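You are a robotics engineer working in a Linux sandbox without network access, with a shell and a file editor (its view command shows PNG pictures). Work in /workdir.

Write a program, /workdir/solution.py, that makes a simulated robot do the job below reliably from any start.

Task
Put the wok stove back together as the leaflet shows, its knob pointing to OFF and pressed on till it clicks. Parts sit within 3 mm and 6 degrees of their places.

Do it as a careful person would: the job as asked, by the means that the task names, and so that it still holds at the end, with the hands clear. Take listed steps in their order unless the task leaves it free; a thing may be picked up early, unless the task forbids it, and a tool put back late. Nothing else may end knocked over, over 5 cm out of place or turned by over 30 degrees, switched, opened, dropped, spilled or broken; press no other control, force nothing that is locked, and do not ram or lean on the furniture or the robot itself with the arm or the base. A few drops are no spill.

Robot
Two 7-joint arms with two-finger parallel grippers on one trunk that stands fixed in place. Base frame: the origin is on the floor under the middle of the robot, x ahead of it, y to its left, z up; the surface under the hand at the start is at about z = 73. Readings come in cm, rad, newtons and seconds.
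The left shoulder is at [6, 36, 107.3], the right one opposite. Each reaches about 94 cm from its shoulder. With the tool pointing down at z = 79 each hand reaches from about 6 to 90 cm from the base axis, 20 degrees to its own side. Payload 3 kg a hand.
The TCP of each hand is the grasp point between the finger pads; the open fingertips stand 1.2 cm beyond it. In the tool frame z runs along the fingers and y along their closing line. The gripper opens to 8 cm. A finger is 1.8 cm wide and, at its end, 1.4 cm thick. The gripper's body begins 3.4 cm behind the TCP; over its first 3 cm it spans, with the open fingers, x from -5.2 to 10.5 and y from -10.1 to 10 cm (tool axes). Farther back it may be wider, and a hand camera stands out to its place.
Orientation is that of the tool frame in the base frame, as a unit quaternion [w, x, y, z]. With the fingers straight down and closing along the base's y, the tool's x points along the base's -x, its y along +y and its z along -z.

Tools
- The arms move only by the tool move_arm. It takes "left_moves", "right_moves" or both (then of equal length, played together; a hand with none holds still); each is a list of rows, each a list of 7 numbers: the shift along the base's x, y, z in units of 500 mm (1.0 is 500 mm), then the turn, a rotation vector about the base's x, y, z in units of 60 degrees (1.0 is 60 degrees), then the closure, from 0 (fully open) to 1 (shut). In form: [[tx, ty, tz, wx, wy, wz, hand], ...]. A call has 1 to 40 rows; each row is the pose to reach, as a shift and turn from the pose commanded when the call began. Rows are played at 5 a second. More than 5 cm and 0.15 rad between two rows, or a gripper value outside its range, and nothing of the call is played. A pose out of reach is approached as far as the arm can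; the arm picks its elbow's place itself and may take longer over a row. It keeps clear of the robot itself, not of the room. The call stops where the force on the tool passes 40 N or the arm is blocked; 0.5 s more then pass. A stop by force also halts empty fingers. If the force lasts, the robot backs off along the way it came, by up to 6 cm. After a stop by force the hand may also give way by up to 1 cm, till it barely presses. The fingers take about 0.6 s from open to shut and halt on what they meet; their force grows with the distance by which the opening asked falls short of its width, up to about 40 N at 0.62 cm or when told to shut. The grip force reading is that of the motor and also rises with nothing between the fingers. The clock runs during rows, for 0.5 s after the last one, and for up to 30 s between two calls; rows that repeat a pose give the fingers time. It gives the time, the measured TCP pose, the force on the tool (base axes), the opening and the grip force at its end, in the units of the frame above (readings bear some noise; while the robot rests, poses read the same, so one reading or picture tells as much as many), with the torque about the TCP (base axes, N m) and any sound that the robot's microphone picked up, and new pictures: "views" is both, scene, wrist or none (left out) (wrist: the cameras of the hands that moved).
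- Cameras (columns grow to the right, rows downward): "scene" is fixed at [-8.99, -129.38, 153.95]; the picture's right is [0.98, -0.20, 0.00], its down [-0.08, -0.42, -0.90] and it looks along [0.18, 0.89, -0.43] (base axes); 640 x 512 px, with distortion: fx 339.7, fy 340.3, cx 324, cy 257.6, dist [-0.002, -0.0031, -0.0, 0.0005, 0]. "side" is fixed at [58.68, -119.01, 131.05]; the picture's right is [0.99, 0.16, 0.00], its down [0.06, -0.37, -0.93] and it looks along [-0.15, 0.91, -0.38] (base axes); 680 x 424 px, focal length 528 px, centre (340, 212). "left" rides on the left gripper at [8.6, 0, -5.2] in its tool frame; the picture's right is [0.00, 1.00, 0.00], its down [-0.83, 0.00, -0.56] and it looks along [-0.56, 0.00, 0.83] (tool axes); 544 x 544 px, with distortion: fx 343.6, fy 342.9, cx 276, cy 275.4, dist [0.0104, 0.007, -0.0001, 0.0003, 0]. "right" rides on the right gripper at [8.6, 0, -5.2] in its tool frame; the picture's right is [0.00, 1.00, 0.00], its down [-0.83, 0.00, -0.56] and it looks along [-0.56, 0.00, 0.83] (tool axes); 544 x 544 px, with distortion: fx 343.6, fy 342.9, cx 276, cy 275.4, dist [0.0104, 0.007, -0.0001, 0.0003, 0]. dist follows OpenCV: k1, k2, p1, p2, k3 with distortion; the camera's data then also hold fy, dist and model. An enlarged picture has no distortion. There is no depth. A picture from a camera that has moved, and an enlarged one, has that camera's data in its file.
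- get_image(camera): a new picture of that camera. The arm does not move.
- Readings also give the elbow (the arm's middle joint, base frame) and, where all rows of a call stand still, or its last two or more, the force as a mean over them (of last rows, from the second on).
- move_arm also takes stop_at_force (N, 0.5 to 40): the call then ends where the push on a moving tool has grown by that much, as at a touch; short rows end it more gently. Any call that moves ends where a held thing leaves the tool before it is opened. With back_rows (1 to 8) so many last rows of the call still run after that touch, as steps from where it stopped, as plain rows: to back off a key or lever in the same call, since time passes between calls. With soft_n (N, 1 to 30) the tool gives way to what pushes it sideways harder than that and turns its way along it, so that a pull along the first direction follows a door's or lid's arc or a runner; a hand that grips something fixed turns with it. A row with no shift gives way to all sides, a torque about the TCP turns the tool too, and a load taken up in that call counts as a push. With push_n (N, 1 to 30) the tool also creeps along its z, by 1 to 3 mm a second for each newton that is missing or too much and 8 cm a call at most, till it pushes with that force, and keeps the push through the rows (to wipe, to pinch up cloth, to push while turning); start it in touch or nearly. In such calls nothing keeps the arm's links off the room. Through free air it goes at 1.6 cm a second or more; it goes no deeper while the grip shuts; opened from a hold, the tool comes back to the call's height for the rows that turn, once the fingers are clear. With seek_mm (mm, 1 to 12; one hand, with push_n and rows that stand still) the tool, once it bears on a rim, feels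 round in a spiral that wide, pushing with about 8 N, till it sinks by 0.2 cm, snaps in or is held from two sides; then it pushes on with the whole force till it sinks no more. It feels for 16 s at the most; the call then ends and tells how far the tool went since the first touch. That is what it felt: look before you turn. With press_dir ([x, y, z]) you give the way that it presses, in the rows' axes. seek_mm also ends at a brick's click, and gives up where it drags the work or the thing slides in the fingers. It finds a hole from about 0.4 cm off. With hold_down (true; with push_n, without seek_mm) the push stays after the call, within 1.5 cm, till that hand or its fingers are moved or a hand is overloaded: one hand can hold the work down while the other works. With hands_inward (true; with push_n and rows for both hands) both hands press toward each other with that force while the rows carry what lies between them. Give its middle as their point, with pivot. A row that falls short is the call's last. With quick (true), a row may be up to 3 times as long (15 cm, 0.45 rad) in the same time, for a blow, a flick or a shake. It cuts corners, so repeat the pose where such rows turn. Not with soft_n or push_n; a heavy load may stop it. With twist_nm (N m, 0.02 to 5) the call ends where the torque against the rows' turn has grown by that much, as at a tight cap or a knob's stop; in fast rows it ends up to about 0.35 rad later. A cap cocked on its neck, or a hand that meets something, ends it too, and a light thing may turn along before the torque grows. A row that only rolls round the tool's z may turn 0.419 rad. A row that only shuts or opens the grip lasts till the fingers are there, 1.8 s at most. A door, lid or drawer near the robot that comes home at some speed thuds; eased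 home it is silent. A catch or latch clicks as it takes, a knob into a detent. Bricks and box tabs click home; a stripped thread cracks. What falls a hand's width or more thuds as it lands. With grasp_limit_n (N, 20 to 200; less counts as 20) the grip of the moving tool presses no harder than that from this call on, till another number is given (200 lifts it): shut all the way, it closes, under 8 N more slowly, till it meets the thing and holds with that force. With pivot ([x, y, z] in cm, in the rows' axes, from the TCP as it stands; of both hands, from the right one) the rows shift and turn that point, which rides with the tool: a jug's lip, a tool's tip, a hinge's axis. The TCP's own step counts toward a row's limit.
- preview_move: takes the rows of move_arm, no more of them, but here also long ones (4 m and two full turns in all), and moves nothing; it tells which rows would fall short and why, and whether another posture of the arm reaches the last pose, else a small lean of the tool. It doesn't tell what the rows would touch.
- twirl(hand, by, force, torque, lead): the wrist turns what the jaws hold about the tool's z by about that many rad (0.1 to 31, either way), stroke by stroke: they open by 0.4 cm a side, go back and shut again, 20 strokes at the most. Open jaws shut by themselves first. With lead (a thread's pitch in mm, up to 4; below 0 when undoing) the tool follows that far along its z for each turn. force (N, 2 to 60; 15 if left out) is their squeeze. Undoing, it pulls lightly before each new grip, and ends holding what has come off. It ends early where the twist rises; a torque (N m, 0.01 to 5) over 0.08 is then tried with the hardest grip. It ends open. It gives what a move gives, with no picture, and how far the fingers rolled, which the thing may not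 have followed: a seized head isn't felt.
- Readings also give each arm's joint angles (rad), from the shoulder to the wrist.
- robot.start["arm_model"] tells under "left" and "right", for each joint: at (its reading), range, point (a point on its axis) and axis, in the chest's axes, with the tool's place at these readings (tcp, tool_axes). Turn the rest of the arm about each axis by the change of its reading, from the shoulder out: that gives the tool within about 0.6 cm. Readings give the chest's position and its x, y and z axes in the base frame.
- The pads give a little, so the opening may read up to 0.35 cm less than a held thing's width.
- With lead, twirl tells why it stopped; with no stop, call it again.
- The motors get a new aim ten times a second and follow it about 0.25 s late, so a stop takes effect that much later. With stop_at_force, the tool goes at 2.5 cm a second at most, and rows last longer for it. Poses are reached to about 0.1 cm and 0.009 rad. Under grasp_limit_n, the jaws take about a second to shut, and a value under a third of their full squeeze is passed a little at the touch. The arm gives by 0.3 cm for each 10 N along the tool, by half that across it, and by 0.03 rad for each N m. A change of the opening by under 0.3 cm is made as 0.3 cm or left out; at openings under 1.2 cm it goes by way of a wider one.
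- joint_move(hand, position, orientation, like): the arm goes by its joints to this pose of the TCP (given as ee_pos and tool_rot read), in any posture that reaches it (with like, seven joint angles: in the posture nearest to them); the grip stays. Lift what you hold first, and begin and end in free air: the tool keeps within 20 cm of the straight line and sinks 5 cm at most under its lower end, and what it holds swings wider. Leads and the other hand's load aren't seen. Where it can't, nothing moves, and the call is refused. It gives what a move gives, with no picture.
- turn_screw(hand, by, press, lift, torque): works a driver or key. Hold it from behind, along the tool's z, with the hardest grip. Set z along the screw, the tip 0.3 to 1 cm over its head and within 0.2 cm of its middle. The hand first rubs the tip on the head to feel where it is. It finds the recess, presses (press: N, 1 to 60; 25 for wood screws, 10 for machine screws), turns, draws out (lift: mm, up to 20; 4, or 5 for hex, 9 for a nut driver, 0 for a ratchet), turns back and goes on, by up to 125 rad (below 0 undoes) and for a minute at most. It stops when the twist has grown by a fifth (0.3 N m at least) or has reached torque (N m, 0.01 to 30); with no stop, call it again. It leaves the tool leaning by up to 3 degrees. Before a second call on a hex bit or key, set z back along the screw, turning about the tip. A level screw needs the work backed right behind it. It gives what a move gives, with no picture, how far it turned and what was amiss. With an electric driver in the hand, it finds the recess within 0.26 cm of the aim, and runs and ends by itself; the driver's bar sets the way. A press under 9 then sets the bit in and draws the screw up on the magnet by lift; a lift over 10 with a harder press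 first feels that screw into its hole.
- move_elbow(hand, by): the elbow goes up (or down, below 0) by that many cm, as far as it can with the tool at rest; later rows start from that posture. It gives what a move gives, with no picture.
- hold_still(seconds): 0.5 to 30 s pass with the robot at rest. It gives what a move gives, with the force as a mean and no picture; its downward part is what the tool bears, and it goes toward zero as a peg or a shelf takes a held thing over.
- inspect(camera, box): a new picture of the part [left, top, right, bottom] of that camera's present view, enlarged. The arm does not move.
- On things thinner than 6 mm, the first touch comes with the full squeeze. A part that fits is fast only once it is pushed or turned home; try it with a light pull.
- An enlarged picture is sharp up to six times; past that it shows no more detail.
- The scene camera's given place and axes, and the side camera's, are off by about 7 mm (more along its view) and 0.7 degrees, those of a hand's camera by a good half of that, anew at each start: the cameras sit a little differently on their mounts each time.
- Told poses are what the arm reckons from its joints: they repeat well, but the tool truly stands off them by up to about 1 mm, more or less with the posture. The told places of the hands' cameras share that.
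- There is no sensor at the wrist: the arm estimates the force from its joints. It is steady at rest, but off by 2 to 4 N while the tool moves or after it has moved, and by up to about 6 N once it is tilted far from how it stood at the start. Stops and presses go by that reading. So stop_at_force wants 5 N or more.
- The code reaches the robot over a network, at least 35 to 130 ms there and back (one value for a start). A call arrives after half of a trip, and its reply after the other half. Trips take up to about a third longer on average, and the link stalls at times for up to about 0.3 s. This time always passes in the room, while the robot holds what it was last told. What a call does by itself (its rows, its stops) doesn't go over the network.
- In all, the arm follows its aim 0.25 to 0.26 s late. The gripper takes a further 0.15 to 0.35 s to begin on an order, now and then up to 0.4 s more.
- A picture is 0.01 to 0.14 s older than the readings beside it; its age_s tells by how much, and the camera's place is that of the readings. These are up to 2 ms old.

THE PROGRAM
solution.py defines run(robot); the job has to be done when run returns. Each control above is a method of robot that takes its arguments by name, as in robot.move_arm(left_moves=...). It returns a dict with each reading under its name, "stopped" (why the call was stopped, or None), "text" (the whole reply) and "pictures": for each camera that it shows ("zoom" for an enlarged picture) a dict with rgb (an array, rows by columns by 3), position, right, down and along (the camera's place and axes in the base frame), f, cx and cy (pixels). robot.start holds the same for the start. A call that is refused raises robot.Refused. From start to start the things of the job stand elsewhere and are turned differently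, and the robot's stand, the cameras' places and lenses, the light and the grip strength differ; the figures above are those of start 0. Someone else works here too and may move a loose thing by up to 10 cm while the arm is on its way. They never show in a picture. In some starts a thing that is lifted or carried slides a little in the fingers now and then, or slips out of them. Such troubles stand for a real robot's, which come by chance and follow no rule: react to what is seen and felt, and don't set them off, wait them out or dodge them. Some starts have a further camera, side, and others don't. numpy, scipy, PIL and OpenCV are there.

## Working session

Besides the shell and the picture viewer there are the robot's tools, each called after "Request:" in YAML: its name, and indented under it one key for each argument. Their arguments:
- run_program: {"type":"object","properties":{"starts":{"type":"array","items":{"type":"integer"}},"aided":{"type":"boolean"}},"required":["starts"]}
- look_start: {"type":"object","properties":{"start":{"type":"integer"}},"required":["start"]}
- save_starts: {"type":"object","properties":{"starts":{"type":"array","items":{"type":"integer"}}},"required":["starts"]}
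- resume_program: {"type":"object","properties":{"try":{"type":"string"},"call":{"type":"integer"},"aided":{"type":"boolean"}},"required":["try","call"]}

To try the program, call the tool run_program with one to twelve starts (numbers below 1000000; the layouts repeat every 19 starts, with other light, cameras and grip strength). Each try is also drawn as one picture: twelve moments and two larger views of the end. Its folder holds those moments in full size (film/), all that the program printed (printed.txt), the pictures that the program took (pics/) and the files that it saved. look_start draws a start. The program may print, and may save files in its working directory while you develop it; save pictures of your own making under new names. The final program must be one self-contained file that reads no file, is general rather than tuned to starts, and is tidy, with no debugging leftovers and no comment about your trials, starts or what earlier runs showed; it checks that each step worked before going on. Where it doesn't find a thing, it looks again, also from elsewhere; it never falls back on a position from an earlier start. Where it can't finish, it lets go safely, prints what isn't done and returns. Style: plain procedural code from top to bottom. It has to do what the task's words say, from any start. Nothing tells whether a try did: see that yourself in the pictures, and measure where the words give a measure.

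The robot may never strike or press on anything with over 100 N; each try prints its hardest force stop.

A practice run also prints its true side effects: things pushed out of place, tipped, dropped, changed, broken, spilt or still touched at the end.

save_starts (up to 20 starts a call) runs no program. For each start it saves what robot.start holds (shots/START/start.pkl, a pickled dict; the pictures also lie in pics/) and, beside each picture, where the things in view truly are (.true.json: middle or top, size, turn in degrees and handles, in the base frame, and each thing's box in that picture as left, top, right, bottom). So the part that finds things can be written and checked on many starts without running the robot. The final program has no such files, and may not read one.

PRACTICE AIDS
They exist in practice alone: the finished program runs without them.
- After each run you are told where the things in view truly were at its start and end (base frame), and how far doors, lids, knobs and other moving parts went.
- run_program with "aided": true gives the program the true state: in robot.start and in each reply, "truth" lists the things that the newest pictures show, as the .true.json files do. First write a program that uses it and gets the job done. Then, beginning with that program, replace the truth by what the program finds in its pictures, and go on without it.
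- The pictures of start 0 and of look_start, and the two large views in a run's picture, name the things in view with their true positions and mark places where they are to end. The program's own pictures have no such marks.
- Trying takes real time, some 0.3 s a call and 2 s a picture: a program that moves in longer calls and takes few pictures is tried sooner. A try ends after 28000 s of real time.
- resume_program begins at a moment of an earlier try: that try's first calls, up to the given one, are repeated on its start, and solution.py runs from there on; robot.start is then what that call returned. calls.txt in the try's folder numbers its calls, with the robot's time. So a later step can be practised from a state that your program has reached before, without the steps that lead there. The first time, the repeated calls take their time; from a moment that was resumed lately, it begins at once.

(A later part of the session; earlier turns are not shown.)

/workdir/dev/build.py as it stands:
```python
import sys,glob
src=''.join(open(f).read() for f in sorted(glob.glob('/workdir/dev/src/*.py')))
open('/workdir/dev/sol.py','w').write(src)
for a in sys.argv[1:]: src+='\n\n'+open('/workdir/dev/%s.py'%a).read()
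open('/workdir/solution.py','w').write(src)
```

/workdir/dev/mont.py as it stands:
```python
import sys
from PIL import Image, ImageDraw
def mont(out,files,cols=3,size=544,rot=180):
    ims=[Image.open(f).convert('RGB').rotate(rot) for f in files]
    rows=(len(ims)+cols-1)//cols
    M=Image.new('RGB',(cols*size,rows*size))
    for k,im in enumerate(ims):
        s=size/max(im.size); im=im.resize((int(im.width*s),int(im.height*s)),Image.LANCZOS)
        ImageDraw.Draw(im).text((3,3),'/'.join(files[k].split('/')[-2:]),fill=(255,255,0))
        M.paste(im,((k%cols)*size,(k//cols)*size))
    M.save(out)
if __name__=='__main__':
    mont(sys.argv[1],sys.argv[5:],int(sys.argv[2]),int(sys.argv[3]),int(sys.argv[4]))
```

View /tmp/a.png

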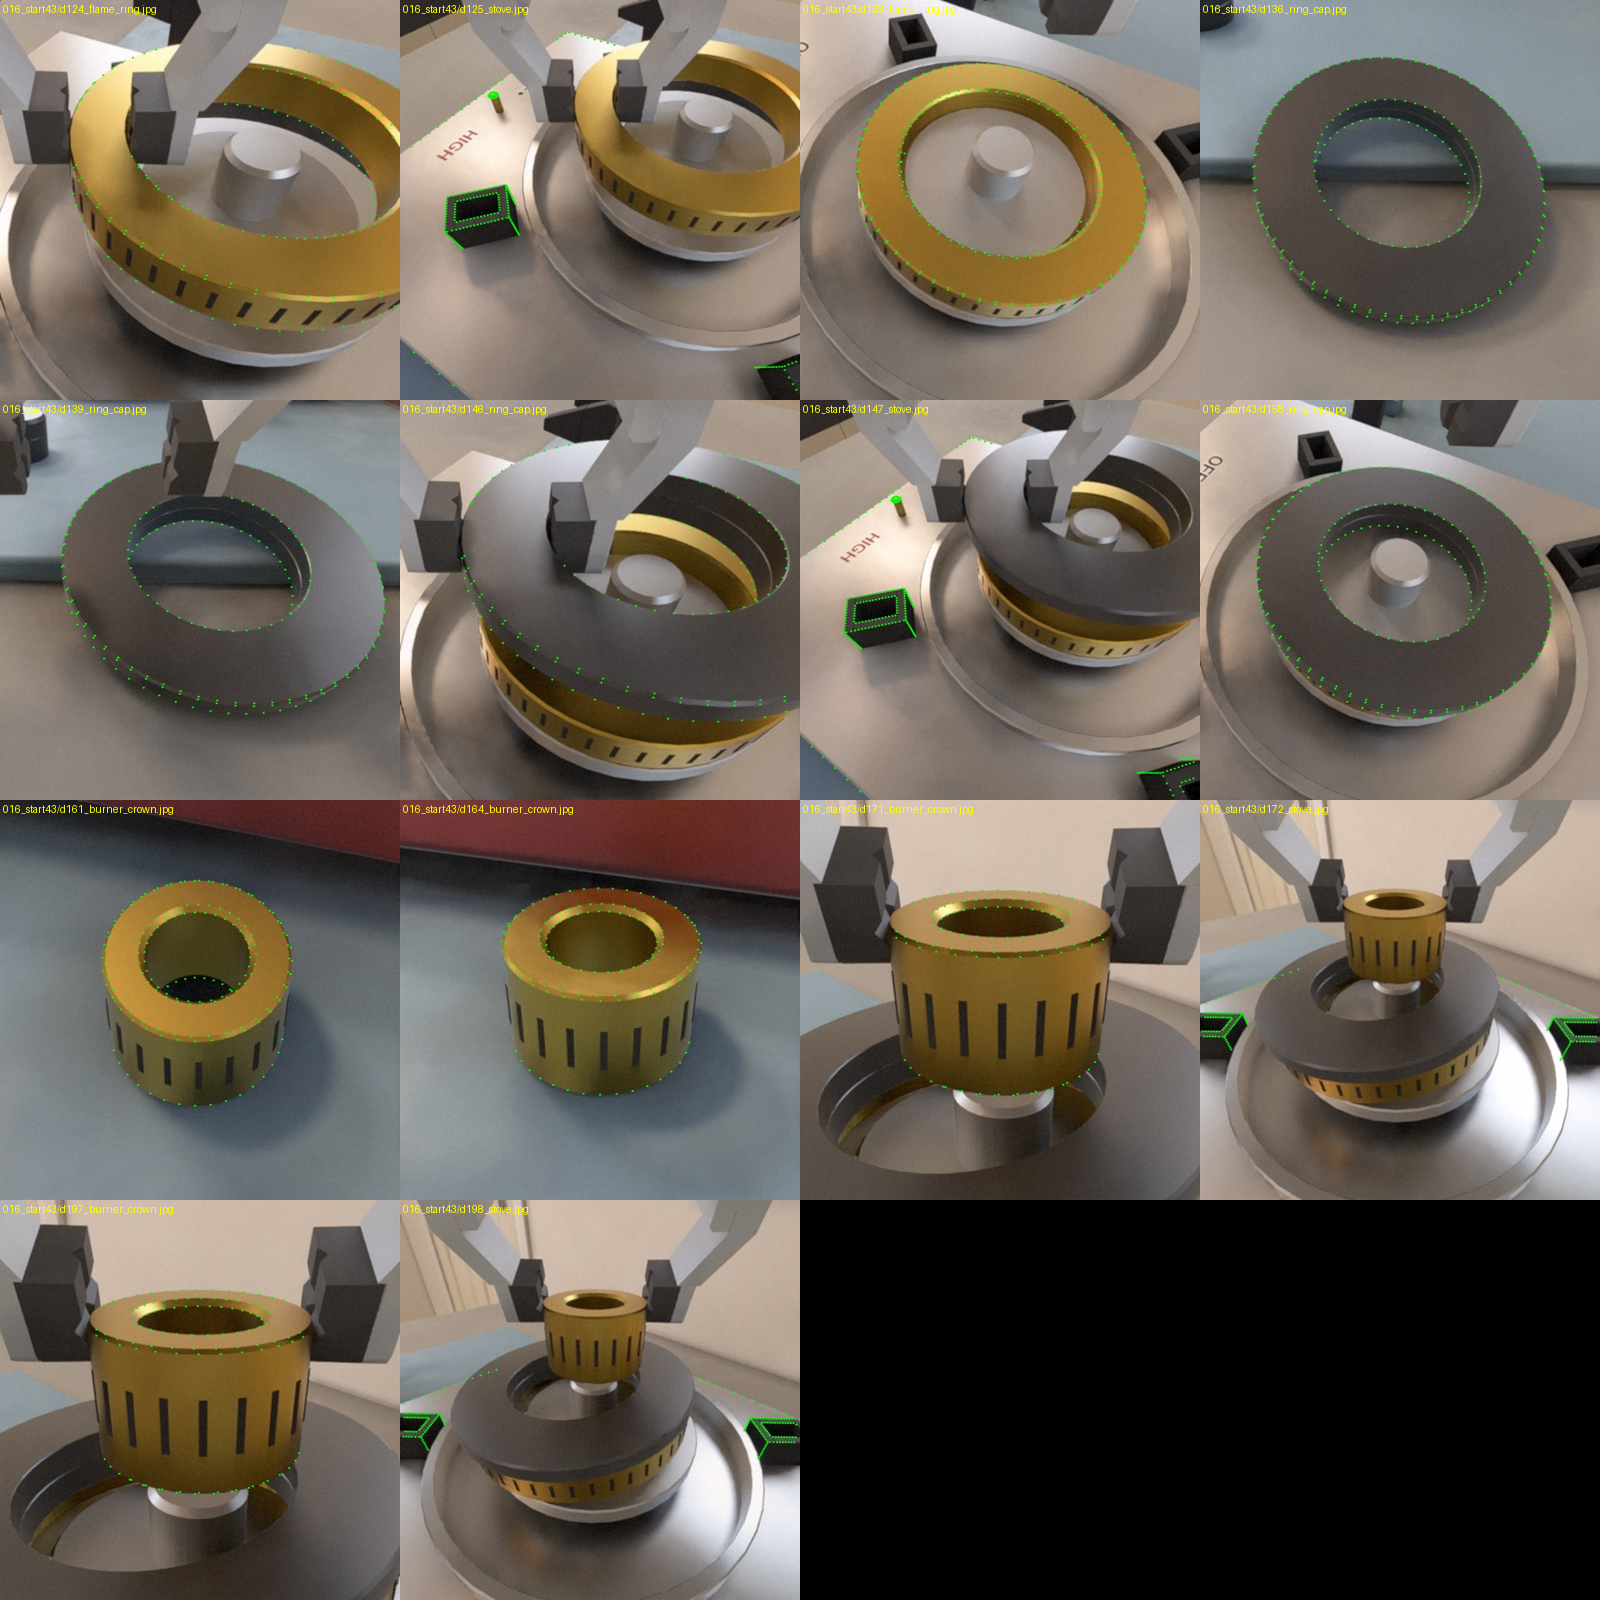

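```bash
cd /workdir; sed -n 156,173p runs/016_start43/calls.txt; echo 'def run(robot):
    r=robot.get_image(camera="scene"); print(r["right_ee_pos"],r["right_tool_rot"],r["right_joint angles"],r["right_elbow"])' > solution.py
```

```text
156 257.6 s move_arm
157 258.7 s move_arm
158 258.8 s inspect
159 260.9 s move_arm
160 263.1 s move_arm
161 263.2 s inspect
162 265.3 s move_arm
163 266.9 s move_arm
164 267.0 s inspect
165 268.1 s move_arm
166 270.5 s move_arm
167 272.1 s move_arm
168 273.8 s move_arm
169 277.4 s move_arm
170 278.3 s move_arm
171 278.4 s inspect
172 278.6 s inspect
173 279.9 s move_arm
```

Request:
resume_program:
  try: "016_start43"
  call: 168

```text
start 43: the program crashed; ended at 274 s after 1 calls; force stops 0; side effects: st crown is still touched; picture: runs/017_start43/film.png
truly, at the start (base frame, cm): drip pan middle [82.8, 34.3, 75.0], turned -15.0 degrees; burner base middle [87.8, -17.5, 76.5], turned -90.0 degrees; flame ring middle [87.8, -30.5, 74.9], turned -90.0 degrees; ring cap middle [71.7, -38.0, 74.6], turned -89.0 degrees; burner crown middle [78.4, -14.8, 75.5], turned 89.0 degrees; centre cap middle [58.9, 5.4, 74.0], turned -60.0 degrees; wok support middle [68.6, 39.0, 78.8], turned 0.0 degrees; wok support middle [68.6, 33.5, 78.8], turned 0.0 degrees; wok support middle [68.6, 28.0, 78.8], turned 0.0 degrees; wok support middle [68.6, 22.5, 78.8], turned 0.0 degrees; gas knob middle [62.4, -25.2, 75.4], turned 91.0 degrees; wok stove middle [77.9, 3.0, 78.6], turned -90.0 degrees; blue draining board middle [77.3, 3.0, 74.5], turned -90.0 degrees
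truly, at the end (base frame, cm): drip pan middle [79.1, 3.0, 82.0], turned -11.0 degrees; burner base middle [79.1, 3.1, 83.6], turned -89.0 degrees; flame ring middle [78.6, 3.6, 84.7], turned -58.0 degrees; ring cap middle [78.5, 3.7, 85.4], turned -61.0 degrees; burner crown middle [78.3, -14.7, 78.0], turned 89.0 degrees; centre cap middle [58.9, 5.4, 74.0], turned -60.0 degrees; wok support middle [68.6, 39.0, 78.8], turned 0.0 degrees; wok support middle [68.6, 33.5, 78.8], turned 0.0 degrees; wok support middle [68.6, 28.0, 78.8], turned 0.0 degrees; wok support middle [68.6, 22.5, 78.8], turned 0.0 degrees; gas knob middle [62.4, -25.2, 75.4], turned 91.0 degrees; wok stove middle [77.9, 3.0, 78.6], turned -90.0 degrees; blue draining board middle [77.3, 3.0, 74.5], turned -90.0 degrees; stove leaflet middle [104.8, -26.3, 86.3], turned -89.0 degrees
Traceback (most recent call last):
  File "solution.py", line 2, in run
    r=robot.get_image(camera="scene"); print(r["right_ee_pos"],r["right_tool_rot"],r["right_joint angles"],r["right_elbow"])
                                             ~^^^^^^^^^^^^^^^^
KeyError: 'right_ee_pos'
```

Request:
resume_program:
  try: "016_start43"
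  call: 169

```text
start 43: the program crashed; ended at 277 s after 1 calls; force stops 0; side effects: st crown is still touched; picture: runs/018_start43/film.png
truly, at the start (base frame, cm): drip pan middle [82.8, 34.3, 75.0], turned -15.0 degrees; burner base middle [87.8, -17.5, 76.5], turned -90.0 degrees; flame ring middle [87.8, -30.5, 74.9], turned -90.0 degrees; ring cap middle [71.7, -38.0, 74.6], turned -89.0 degrees; burner crown middle [78.4, -14.8, 75.5], turned 89.0 degrees; centre cap middle [58.9, 5.4, 74.0], turned -60.0 degrees; wok support middle [68.6, 39.0, 78.8], turned 0.0 degrees; wok support middle [68.6, 33.5, 78.8], turned 0.0 degrees; wok support middle [68.6, 28.0, 78.8], turned 0.0 degrees; wok support middle [68.6, 22.5, 78.8], turned 0.0 degrees; gas knob middle [62.4, -25.2, 75.4], turned 91.0 degrees; wok stove middle [77.9, 3.0, 78.6], turned -90.0 degrees; blue draining board middle [77.3, 3.0, 74.5], turned -90.0 degrees
truly, at the end (base frame, cm): drip pan middle [79.1, 3.0, 82.0], turned -11.0 degrees; burner base middle [79.1, 3.1, 83.6], turned -89.0 degrees; flame ring middle [78.6, 3.6, 84.7], turned -58.0 degrees; ring cap middle [78.5, 3.7, 85.4], turned -61.0 degrees; burner crown middle [79.0, 3.2, 88.8], turned 29.0 degrees; centre cap middle [58.9, 5.4, 74.0], turned -60.0 degrees; wok support middle [68.6, 39.0, 78.8], turned 0.0 degrees; wok support middle [68.6, 33.5, 78.8], turned 0.0 degrees; wok support middle [68.6, 28.0, 78.8], turned 0.0 degrees; wok support middle [68.6, 22.5, 78.8], turned 0.0 degrees; gas knob middle [62.4, -25.2, 75.4], turned 91.0 degrees; wok stove middle [77.9, 3.0, 78.6], turned -90.0 degrees; blue draining board middle [77.3, 3.0, 74.5], turned -90.0 degrees; stove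 leaflet middle [104.8, -26.3, 86.3], turned -89.0 degrees
Traceback (most recent call last):
  File "solution.py", line 2, in run
    r=robot.get_image(camera="scene"); print(r["right_ee_pos"],r["right_tool_rot"],r["right_joint angles"],r["right_elbow"])
                                             ~^^^^^^^^^^^^^^^^
KeyError: 'right_ee_pos'
```

```bash
cd /workdir; echo 'def run(robot):
    r=robot.start; print([r.get(k) for k in ("right_ee_pos","right_tool_rot","right_joint angles","right_elbow")]); robot.get_image(camera="scene")' > solution.py
```

```text
(no output)
```

Request:
resume_program:
  try: "016_start43"
  call: 160

```text
start 43: the program ran to its end; ended at 263 s after 1 calls; force stops 0; side effects: none; picture: runs/019_start43/film.png
truly, at the start (base frame, cm): drip pan middle [82.8, 34.3, 75.0], turned -15.0 degrees; burner base middle [87.8, -17.5, 76.5], turned -90.0 degrees; flame ring middle [87.8, -30.5, 74.9], turned -90.0 degrees; ring cap middle [71.7, -38.0, 74.6], turned -89.0 degrees; burner crown middle [78.4, -14.8, 75.5], turned 89.0 degrees; centre cap middle [58.9, 5.4, 74.0], turned -60.0 degrees; wok support middle [68.6, 39.0, 78.8], turned 0.0 degrees; wok support middle [68.6, 33.5, 78.8], turned 0.0 degrees; wok support middle [68.6, 28.0, 78.8], turned 0.0 degrees; wok support middle [68.6, 22.5, 78.8], turned 0.0 degrees; gas knob middle [62.4, -25.2, 75.4], turned 91.0 degrees; wok stove middle [77.9, 3.0, 78.6], turned -90.0 degrees; blue draining board middle [77.3, 3.0, 74.5], turned -90.0 degrees
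truly, at the end (base frame, cm): drip pan middle [79.1, 3.0, 82.0], turned -11.0 degrees; burner base middle [79.1, 3.1, 83.6], turned -89.0 degrees; flame ring middle [79.0, 3.1, 84.3], turned -60.0 degrees; ring cap middle [79.1, 3.0, 85.0], turned -60.0 degrees; burner crown middle [78.4, -14.8, 75.5], turned 89.0 degrees; centre cap middle [58.9, 5.4, 74.0], turned -60.0 degrees; wok support middle [68.6, 39.0, 78.8], turned 0.0 degrees; wok support middle [68.6, 33.5, 78.8], turned 0.0 degrees; wok support middle [68.6, 28.0, 78.8], turned 0.0 degrees; wok support middle [68.6, 22.5, 78.8], turned 0.0 degrees; gas knob middle [62.4, -25.2, 75.4], turned 91.0 degrees; wok stove middle [77.9, 3.0, 78.6], turned -90.0 degrees; blue draining board middle [77.3, 3.0, 74.5], turned -90.0 degrees; stove leaflet middle [104.8, -26.3, 86.3], turned -89.0 degrees
[[78.38, -14.75, 88.19], [-0.108, 0.782, -0.599, -0.136], [0.037, 0.901, 0.264, 1.234, 0.164, 1.047, -1.714], [35.58, -32.8, 120.7]]
```

Request:
resume_program:
  try: "016_start43"
  call: 166

```text
start 43: the program ran to its end; ended at 271 s after 1 calls; force stops 0; side effects: none; picture: runs/020_start43/film.png
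truly, at the start (base frame, cm): drip pan middle [82.8, 34.3, 75.0], turned -15.0 degrees; burner base middle [87.8, -17.5, 76.5], turned -90.0 degrees; flame ring middle [87.8, -30.5, 74.9], turned -90.0 degrees; ring cap middle [71.7, -38.0, 74.6], turned -89.0 degrees; burner crown middle [78.4, -14.8, 75.5], turned 89.0 degrees; centre cap middle [58.9, 5.4, 74.0], turned -60.0 degrees; wok support middle [68.6, 39.0, 78.8], turned 0.0 degrees; wok support middle [68.6, 33.5, 78.8], turned 0.0 degrees; wok support middle [68.6, 28.0, 78.8], turned 0.0 degrees; wok support middle [68.6, 22.5, 78.8], turned 0.0 degrees; gas knob middle [62.4, -25.2, 75.4], turned 91.0 degrees; wok stove middle [77.9, 3.0, 78.6], turned -90.0 degrees; blue draining board middle [77.3, 3.0, 74.5], turned -90.0 degrees
truly, at the end (base frame, cm): drip pan middle [79.1, 3.0, 82.0], turned -11.0 degrees; burner base middle [79.1, 3.1, 83.6], turned -89.0 degrees; flame ring middle [79.0, 3.1, 84.3], turned -60.0 degrees; ring cap middle [79.1, 3.0, 85.0], turned -60.0 degrees; burner crown middle [78.4, -14.8, 75.5], turned 89.0 degrees; centre cap middle [58.9, 5.4, 74.0], turned -60.0 degrees; wok support middle [68.6, 39.0, 78.8], turned 0.0 degrees; wok support middle [68.6, 33.5, 78.8], turned 0.0 degrees; wok support middle [68.6, 28.0, 78.8], turned 0.0 degrees; wok support middle [68.6, 22.5, 78.8], turned 0.0 degrees; gas knob middle [62.4, -25.2, 75.4], turned 91.0 degrees; wok stove middle [77.9, 3.0, 78.6], turned -90.0 degrees; blue draining board middle [77.3, 3.0, 74.5], turned -90.0 degrees; stove leaflet middle [104.8, -26.3, 86.3], turned -89.0 degrees
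[[78.38, -14.92, 77.33], [-0.105, 0.782, -0.598, -0.137], [0.049, 1.096, 0.257, 1.169, 0.147, 0.927, -1.754], [37.6, -32.4, 114.7]]
```

Request:
resume_program:
  try: "016_start43"
  call: 167

```text
start 43: the program ran to its end; ended at 272 s after 1 calls; force stops 0; side effects: st crown is still touched; picture: runs/021_start43/film.png
truly, at the start (base frame, cm): drip pan middle [82.8, 34.3, 75.0], turned -15.0 degrees; burner base middle [87.8, -17.5, 76.5], turned -90.0 degrees; flame ring middle [87.8, -30.5, 74.9], turned -90.0 degrees; ring cap middle [71.7, -38.0, 74.6], turned -89.0 degrees; burner crown middle [78.4, -14.8, 75.5], turned 89.0 degrees; centre cap middle [58.9, 5.4, 74.0], turned -60.0 degrees; wok support middle [68.6, 39.0, 78.8], turned 0.0 degrees; wok support middle [68.6, 33.5, 78.8], turned 0.0 degrees; wok support middle [68.6, 28.0, 78.8], turned 0.0 degrees; wok support middle [68.6, 22.5, 78.8], turned 0.0 degrees; gas knob middle [62.4, -25.2, 75.4], turned 91.0 degrees; wok stove middle [77.9, 3.0, 78.6], turned -90.0 degrees; blue draining board middle [77.3, 3.0, 74.5], turned -90.0 degrees
truly, at the end (base frame, cm): drip pan middle [79.1, 3.0, 82.0], turned -11.0 degrees; burner base middle [79.1, 3.1, 83.6], turned -89.0 degrees; flame ring middle [78.6, 3.6, 84.7], turned -58.0 degrees; ring cap middle [78.5, 3.7, 85.4], turned -61.0 degrees; burner crown middle [78.4, -14.8, 75.5], turned 89.0 degrees; centre cap middle [58.9, 5.4, 74.0], turned -60.0 degrees; wok support middle [68.6, 39.0, 78.8], turned 0.0 degrees; wok support middle [68.6, 33.5, 78.8], turned 0.0 degrees; wok support middle [68.6, 28.0, 78.8], turned 0.0 degrees; wok support middle [68.6, 22.5, 78.8], turned 0.0 degrees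; gas knob middle [62.4, -25.2, 75.4], turned 91.0 degrees; wok stove middle [77.9, 3.0, 78.6], turned -90.0 degrees; blue draining board middle [77.3, 3.0, 74.5], turned -90.0 degrees; stove leaflet middle [104.8, -26.3, 86.3], turned -89.0 degrees
[[78.4, -14.94, 77.35], [-0.105, 0.785, -0.596, -0.138], [0.049, 1.098, 0.258, 1.164, 0.145, 0.934, -1.759], [37.58, -32.4, 114.6]]
```

```bash
cd /workdir; sed -n '/plan drip/,/PICKED drip/p' runs/016_start44/printed.txt | cut -c1-170 | head -20;  sed -n '/SEATED ring cap/,/PICKED burner crown/p' runs/016_start45/printed.txt | cut -c1-170; sed -n '/plan burner base/,/SEATED burner base/p' runs/016_start44/printed.txt | cut -c1-170; python3 dev/mont.py /tmp/a.png 3 640 0 runs/020_start43/pics/*scene.png runs/020_start43/film/*.png 2>&1 | tail -1; ls runs/020_start43/film runs/020_start43/pics
```

```text
[61 99s] plan drip pan left cost 0.4 yaw 30 lean 0 [-3.96  6.86  1.8 ] reach 2.7 (0.1s)
[64 108s]   measure drip pan [0.67, 0.67] OK [86.97 32.9  74.16] t0.2 h0.4 moved [-0.01  0.03  0.08] 0.1deg
[64 108s] plan drip pan left cost 0.1 yaw 30 lean 0 [-3.96  6.86  1.8 ] reach 2.8 (0.1s)
[67 112s]   measure drip pan [0.06, 0.1] NO [85.34 31.2  74.02] t5.0 h-0.6 moved [-1.63 -1.7  -0.14] 4.9deg
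[67 112s] PICK FAILED drip pan None
[67 112s] survey (72, 45, -60, -15)
[71 119s]   measure drip pan [0.68, 0.68] OK [79.23 28.84 74.13] t0.1 h-0.8 moved [-0.13 -0.18 -0.08] 0.1deg
[71 119s] missing []
[71 119s] plan drip pan left cost 0.3 yaw -16 lean 0 [2.05 7.65 1.8 ] reach 4.4 (0.1s)
[74 125s]   measure drip pan [0.68, 0.68] OK [79.19 28.96 74.23] t0.3 h-0.5 moved [-0.04  0.12  0.1 ] 0.2deg
[74 125s] plan drip pan left cost 0.0 yaw -16 lean 0 [2.05 7.65 1.8 ] reach 4.5 (0.1s)
[77 130s]   measure drip pan [0.64, 0.64] OK [79.21 28.94 74.21] t0.2 h0.2 moved [ 0.03 -0.02 -0.01] 0.3deg
[81 137s] PICKED drip pan 0.29
[153 238s] SEATED ring cap [ 0.04 -0.01 -0.04] t0.1 h-0.3
[153 238s] plan burner crown right cost 1.3 yaw 75 lean 0 [-0.   -0.    2.88] reach 12.2 (0.1s)
[156 242s]   measure burner crown [0.83] OK [ 71.26 -17.46  74.23] t0.0 h0.2 moved [-0.02 -0.02  0.  ] 0.2deg
[156 242s] plan burner crown right cost 1.1 yaw 75 lean 0 [0.   0.   2.88] reach 12.1 (0.1s)
[159 246s]   measure burner crown [0.83] OK [ 71.29 -17.46  74.25] t0.1 h0.1 moved [ 0.04 -0.    0.02] 0.1deg
[164 254s] PICK FAILED burner crown None
[164 254s] plan burner crown right cost 1.1 yaw 75 lean 0 [-0.    0.    2.88] reach 12.1 (0.1s)
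[167 258s]   measure burner crown [0.02, 0.09] NO [ 69.25 -20.03  75.19] t50.9 h-6.3 moved [-2.05 -2.56  0.95] 50.8deg
[167 258s] PICK FAILED burner crown None
[167 258s] survey (66, -22, 0, -15)
[170 262s]   measure burner crown [0.82] OK [ 69.09 -23.37  74.33] t0.3 h0.2 moved [0.14 0.   0.07] 0.3deg
[171 262s]   measure wok support [0.06, 0.15] NO [96.23 -5.19 73.06] t0.0 h5.9 moved [ 0.59 -1.09  0.  ] 0.0deg
[172 262s]   measure wok support [0.49, 0.51] OK [ 92.94 -16.22  73.06] t0.0 h4.4 moved [0.94 0.19 0.  ] 0.0deg
[172 262s] missing []
[172 262s] plan burner crown right cost 1.1 yaw 0 lean 0 [-0.    0.    2.88] reach 15.7 (0.1s)
[175 268s]   measure burner crown [0.86] OK [ 69.05 -23.37  74.22] t0.1 h0.2 moved [-0.03 -0.01 -0.1 ] 0.3deg
[175 268s] plan burner crown right cost 1.1 yaw 0 lean 0 [-0.    0.    2.88] reach 15.6 (0.1s)
[178 272s]   measure burner crown [0.87] OK [ 69.04 -23.4   74.2 ] t0.1 h0.2 moved [-0.01 -0.02 -0.02] 0.0deg
[182 279s] PICKED burner crown 4.03
[93 155s] plan burner base right cost 1.6 yaw 30 lean 10 [0.   0.   4.44] reach 4.1 (0.2s)
[97 166s]   measure burner base [0.82] OK [ 82.8  -17.56  74.24] t0.2 h0.5 moved [-0.18  0.05  0.01] 0.1deg
[97 166s] plan burner base right cost 1.5 yaw 45 lean 10 [-0.    0.    4.44] reach 4.0 (0.1s)
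[100 170s]   measure burner base [0.8] OK [ 82.78 -17.57  74.27] t0.0 h0.8 moved [-0.02 -0.02  0.03] 0.1deg
[104 177s] PICKED burner base 2.16
[107 181s]   measure burner base [0.8] OK [74.2   2.99 83.81] t0.2 h2.6 moved [0.   0.04 0.02] 0.1deg
[108 181s]   stove 0.69 [74.2   2.95 81.22] t0.1 h-0.0 moved [-0.03 -0.02  0.  ]
[114 189s] STOP stopped in row 8 (right hand): the force on the tool changed by as much as was asked; the commanded pose now lies on the row's line, as far along as the t
[129 204s] press [0.   0.01 0.07][-4.4 -0.8 10.5] [0.   0.01 0.07][-1.9 -0.5 13. ] [-0.02  0.    0.1 ][ 1.6  0.2 -1.4] 15
[129 204s] lower short 0.10 off [ 0.01 -0.01  0.1 ] yaw 46 reach 5.5
[134 210s]   measure burner base [0.8] OK [74.2   2.91 81.35] t0.1 h2.8 moved [ 0.01 -0.02 -0.18] 0.3deg
[134 210s] SEATED burner base [-0.01 -0.04  0.04] t0.2 h2.9
runs/020_start43/film:
00_261s.png
01_261s.png
02_261s.png
03_271s.png
04_271s.png
05_271s.png
06_271s.png
07_271s.png
08_271s.png
09_271s.png
10_271s.png
11_271s.png

runs/020_start43/pics:
200_scene.json
200_scene.png
```

```bash
cd /workdir; echo 'def run(robot):
    print(robot.hold_still(seconds=6).get("heard")); robot.get_image(camera="scene")' > solution.py
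```

```text
(no output)
```

Request:
resume_program:
  try: "016_start43"
  call: 166

```text
start 43: the program ran to its end; ended at 277 s after 2 calls; force stops 0; side effects: none; picture: runs/022_start43/film.png
truly, at the start (base frame, cm): drip pan middle [82.8, 34.3, 75.0], turned -15.0 degrees; burner base middle [87.8, -17.5, 76.5], turned -90.0 degrees; flame ring middle [87.8, -30.5, 74.9], turned -90.0 degrees; ring cap middle [71.7, -38.0, 74.6], turned -89.0 degrees; burner crown middle [78.4, -14.8, 75.5], turned 89.0 degrees; centre cap middle [58.9, 5.4, 74.0], turned -60.0 degrees; wok support middle [68.6, 39.0, 78.8], turned 0.0 degrees; wok support middle [68.6, 33.5, 78.8], turned 0.0 degrees; wok support middle [68.6, 28.0, 78.8], turned 0.0 degrees; wok support middle [68.6, 22.5, 78.8], turned 0.0 degrees; gas knob middle [62.4, -25.2, 75.4], turned 91.0 degrees; wok stove middle [77.9, 3.0, 78.6], turned -90.0 degrees; blue draining board middle [77.3, 3.0, 74.5], turned -90.0 degrees
truly, at the end (base frame, cm): drip pan middle [79.1, 3.0, 82.0], turned -11.0 degrees; burner base middle [79.1, 3.1, 83.6], turned -89.0 degrees; flame ring middle [79.0, 3.1, 84.3], turned -60.0 degrees; ring cap middle [79.1, 3.0, 85.0], turned -60.0 degrees; burner crown middle [78.4, -14.8, 75.5], turned 89.0 degrees; centre cap middle [58.9, 5.4, 74.0], turned -60.0 degrees; wok support middle [68.6, 39.0, 78.8], turned 0.0 degrees; wok support middle [68.6, 33.5, 78.8], turned 0.0 degrees; wok support middle [68.6, 28.0, 78.8], turned 0.0 degrees; wok support middle [68.6, 22.5, 78.8], turned 0.0 degrees; gas knob middle [62.4, -25.2, 75.4], turned 91.0 degrees; wok stove middle [77.9, 3.0, 78.6], turned -90.0 degrees; blue draining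 board middle [77.3, 3.0, 74.5], turned -90.0 degrees; stove leaflet middle [104.8, -26.3, 86.3], turned -89.0 degrees
None
```

```bash
cd /workdir; python3 dev/build.py debug; grep -h "press\|STOP" runs/016_start4[45]/printed.txt | cut -c1-200; sed -n '/^\[25[3-9] /,/^\[302 /p' runs/016_start45/printed.txt | cut -c1-170;  python3 dev/mont.py /tmp/a.png 4 400 0 runs/016_start39/d36[78]*.jpg runs/016_start41/d33[45]*.jpg runs/016_start45/d42[01]*.jpg runs/016_start45/d27*.jpg runs/016_start45/d29*.jpg runs/016_start45/d172*.jpg runs/016_start40/d101*.jpg
```

```text
[114 189s] STOP stopped in row 8 (right hand): the force on the tool changed by as much as was asked; the commanded pose now lies on the row's line, as far along as the tool got {'right': [1.5, 2.0, -
[129 204s] press [0.   0.01 0.07][-4.4 -0.8 10.5] [0.   0.01 0.07][-1.9 -0.5 13. ] [-0.02  0.    0.1 ][ 1.6  0.2 -1.4] 15
[248 374s] press [0.05 0.03 0.09][ 1.3  0.9 27.1] [0.05 0.03 0.09][-0.3  0.1 30.2] [0.02 0.01 0.11][ 1.3  0.4 -1.4] 15
[322 487s] STOP stopped in row 7 (left hand): the force on the tool changed by as much as was asked; the commanded pose now lies on the row's line, as far along as the tool got {'left': [1.7, -2.3, -1
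[323 492s] STOP stopped in row 5 (left hand): it sank and bears again, or is held from two sides; the commanded pose is now the measured one {'left': [0.5, -0.9, -0.1]}
[399 614s] STOP stopped in row 9 (right hand): the force on the tool changed by as much as was asked; the commanded pose now lies on the row's line, as far along as the tool got {'right': [1.6, 0.5, 0
[414 629s] press [-0.03 -0.01  0.08][-6.2 -3.1 14.8] [-0.03 -0.01  0.08][-6.9 -3.7 16.7] [-0.03 -0.01  0.1 ][-3.1 -1.8 -1.8] 15
[232 342s] press [ 0.04  0.02 -0.03][-2.2 -1.5 26.7] [ 0.03  0.01 -0.1 ][ 1.   0.3 28.6] [ 0.04 -0.05 -0.06][-0.3  1.7  0.2] 15
[278 416s] STOP stopped in row 9 (left hand): the force on the tool changed by as much as was asked; the commanded pose now lies on the row's line, as far along as the tool got {'left': [0.2, -0.9, 2.
[293 430s] press [-0.01 -0.01  1.67][-2.7  0.8 26.6] [-0.14  0.04 -0.29][ 0.9 -0.3  3.6] [-0.1   0.03 -0.29][-0.7 -0.5  0.7] 15
[434 641s] press [ 0.02  0.03 -0.01][-1.1  1.1 13.7] [-0.04  0.01 -0.11][-2.9 -1.1 16.1] [-0.03  0.01 -0.11][ 1.3  3.4 -0.5] 7
[257 381s]   measure wok support [0.73] OK [64.71 33.56 74.26] t0.0 h-0.3 moved [-0.31  0.07 -0.  ] 0.0deg
[257 381s] missing []
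[257 381s] plan wok support left cost 6.2 yaw -0 lean 20 [0.   0.   7.24] reach 27.5 (0.5s)
[261 392s]   measure wok support [0.84] OK [64.69 33.58 74.26] t0.0 h-0.0 moved [-0.02  0.03 -0.  ] 0.0deg
[261 392s] plan wok support left cost 5.0 yaw -0 lean 20 [0.   0.   7.24] reach 27.5 (0.4s)
[264 396s]   measure wok support [0.8] OK [64.67 33.56 74.26] t0.0 h-0.1 moved [-0.02 -0.02 -0.  ] 0.0deg
[268 403s] PICKED wok support 1.01
[271 408s]   measure wok support [0.83] OK [81.41 -4.38 83.86] t0.8 h-45.0 moved [ 0.17 -0.25 -0.16] 0.6deg
[272 408s]   stove 0.92 [74.04  3.08 81.26] t0.1 h-0.0 moved [ 0.02  0.06 -0.  ]
[278 416s] STOP stopped in row 9 (left hand): the force on the tool changed by as much as was asked; the commanded pose now lies on the row's line, as far along as the to
[293 430s] press [-0.01 -0.01  1.67][-2.7  0.8 26.6] [-0.14  0.04 -0.29][ 0.9 -0.3  3.6] [-0.1   0.03 -0.29][-0.7 -0.5  0.7] 15
[293 430s] lower short -0.29 off [-0.11 -0.07 -0.29] yaw -45 reach 2.2
[298 436s]   measure wok support [0.64, 0.58] OK [81.22 -4.1  80.94] t0.4 h-45.0 moved [-0.03  0.11 -0.  ] 0.1deg
[298 436s] NOT SEATED wok support [-0.05  0.01 -0.32] t0.3 h0.0
[298 436s] plan wok support right cost 4.9 yaw 135 lean 40 [ 0.  -0.   7.3] reach 2.9 (0.1s)
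[304 450s]   measure wok support [0.85] OK [81.25 -4.1  80.94] t0.4 h-44.7 moved [ 0.02 -0.01 -0.  ] 0.1deg
[304 450s] plan wok support right cost 4.0 yaw 135 lean 40 [-0.   0.   7.3] reach 3.0 (0.1s)
[307 454s]   measure wok support [0.74] OK [81.19 -4.04 80.94] t0.4 h-44.3 moved [-0.05  0.06  0.  ] 0.0deg
[311 461s] PICKED wok support 1.01
[314 464s]   measure wok support [0.88] OK [81.3  -4.15 84.27] t0.3 h-45.1 moved [ 0.06 -0.1   0.19] 0.4deg
[315 464s]   stove 0.82 [73.96  3.27 81.26] t0.1 h-0.2 moved [-0.07  0.19  0.  ]
[321 473s] lower short -0.07 off [ 0.07 -0.01 -0.07] yaw 135 reach 2.8
[326 479s]   measure wok support [0.72] OK [81.27 -3.98 81.19] t0.2 h-44.8 moved [0.06 0.03 0.  ] 0.0deg
[326 479s] SEATED wok support [ 0.09  0.07 -0.07] t0.3 h0.4
[326 479s] plan wok support left cost 1.9 yaw -0 lean 10 [0.   0.   7.14] reach 23.3 (0.1s)
[331 490s]   measure wok support [0.88] OK [64.7  22.54 74.26] t0.0 h-0.1 moved [-0.01 -0.01 -0.  ] 0.0deg
[331 490s] plan wok support left cost 1.9 yaw -0 lean 10 [0.   0.   7.14] reach 23.3 (0.1s)
[334 494s]   measure wok support [0.82] OK [64.67 22.59 74.26] t0.0 h-0.0 moved [-0.02  0.05 -0.  ] 0.0deg
[338 501s] PICKED wok support 1.01
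[341 505s]   measure wok support [0.79] OK [81.15 10.56 84.11] t0.7 h45.0 moved [0.04 0.09 0.06] 0.7deg
[342 505s]   stove 0.85 [74.02  3.03 81.26] t0.1 h0.2 moved [ 0.06 -0.25 -0.  ]
[348 514s] lower short 0.09 off [ 0.09 -0.07  0.09] yaw 45 reach 2.5
[353 521s]   measure wok support [0.82] OK [81.2  10.22 81.35] t0.1 h45.4 moved [-0.14 -0.06 -0.  ] 0.0deg
[353 521s] SEATED wok support [-0.04 -0.02  0.09] t0.1 h0.2
[353 521s] plan wok support left cost 1.2 yaw 0 lean 0 [0. 0. 7.] reach 21.2 (0.0s)
[356 525s]   measure wok support [0.84] OK [64.7  28.09 74.26] t0.0 h-0.1 moved [0.   0.02 0.  ] 0.0deg
[356 525s] plan wok support left cost 0.9 yaw -0 lean 0 [-0.  0.  7.] reach 21.2 (0.0s)
[359 529s]   measure wok support [0.89] OK [64.71 28.09 74.26] t0.0 h-0.0 moved [ 0. -0.  0.] 0.0deg
[363 536s] PICKED wok support 1.01
[367 543s]   measure wok support [0.81] OK [66.62 -4.35 84.02] t0.3 h-134.7 moved [-0.17 -0.09 -0.02] 0.3deg
[368 543s]   stove 0.84 [74.03  3.09 81.26] t0.1 h0.1 moved [0.   0.07 0.  ]
[374 552s] lower short -0.02 off [ 0.01  0.05 -0.02] yaw -135 reach 7.7
[379 558s]   measure wok support [0.8] OK [66.82 -4.14 81.09] t0.0 h-134.8 moved [-0.03 -0.01  0.  ] 0.0deg
[379 558s] SEATED wok support [ 0.01 -0.01 -0.16] t0.0 h0.1
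[379 558s] plan wok support left cost 2.3 yaw -180 lean 0 [-0.  0.  7.] reach 21.7 (0.1s)
[382 564s]   measure wok support [0.87] OK [64.7  39.06 74.26] t0.0 h0.1 moved [ 0.03  0.   -0.  ] 0.0deg
[382 564s] plan wok support left cost 2.0 yaw -180 lean 0 [0. 0. 7.] reach 21.6 (0.0s)
[385 567s]   measure wok support [0.83] OK [64.68 39.05 74.26] t0.0 h-0.2 moved [-0.03 -0.01 -0.  ] 0.0deg
[389 574s] PICKED wok support 1.01
[393 581s]   measure wok support [0.76] OK [66.68 10.34 83.98] t0.3 h135.7 moved [-0.09  0.09 -0.02] 0.5deg
[394 581s]   stove 0.66 [74.05  3.04 81.26] t0.1 h0.0 moved [ 0.02 -0.05  0.  ]
[400 590s] lower short -0.00 off [-0.03 -0.03 -0.  ] yaw -46 reach 14.7
[405 597s]   measure wok support [0.66, 0.66] OK [66.87 10.26 81.14] t0.2 h134.2 moved [-0.02  0.04  0.  ] 0.0deg
[405 597s] SEATED wok support [-0.02 -0.03 -0.11] t0.2 h-0.8
[405 597s] plan gas knob right cost 1.5 yaw 113 lean 0 [0.  0.  1.9] reach 28.2 (0.8s)
[409 608s]   measure gas knob [0.9] OK [ 56.3  -25.89  74.18] t0.4 h-156.8 moved [-0.02  0.11 -0.03] 0.5deg
[409 608s] plan gas knob right cost 0.8 yaw 113 lean 0 [0.  0.  1.9] reach 28.1 (0.4s)
[412 612s]   measure gas knob [0.87] OK [ 56.3  -25.89  74.2 ] t0.5 h-156.4 moved [-0.   -0.    0.02] 0.1deg
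[416 619s] PICKED gas knob 3.71
[420 626s]   measure gas knob [0.81] NO [61.09  2.99 83.68] t0.4 h90.3 moved [ 0.04 -0.01  0.03] 0.1deg
[421 626s]   stove 0.54 [74.09  3.1  81.26] t0.1 h0.5 moved [0.05 0.06 0.  ]
[433 640s] SOUND heard snap
[434 641s] press [ 0.02  0.03 -0.01][-1.1  1.1 13.7] [-0.04  0.01 -0.11][-2.9 -1.1 16.1] [-0.03  0.01 -0.11][ 1.3  3.4 -0.5] 7
[434 641s] lower short -0.11 off [ 0.01  0.01 -0.11] yaw 0 reach 13.2
[439 647s]   measure gas knob [0.9] OK [61.11  3.   81.27] t0.4 h90.3 moved [0.05 0.11 0.03] 0.1deg
[439 647s] SEATED gas knob [ 0.02 -0.01 -0.08] t0.4 h-0.2
[441 653s] cpu 45
```

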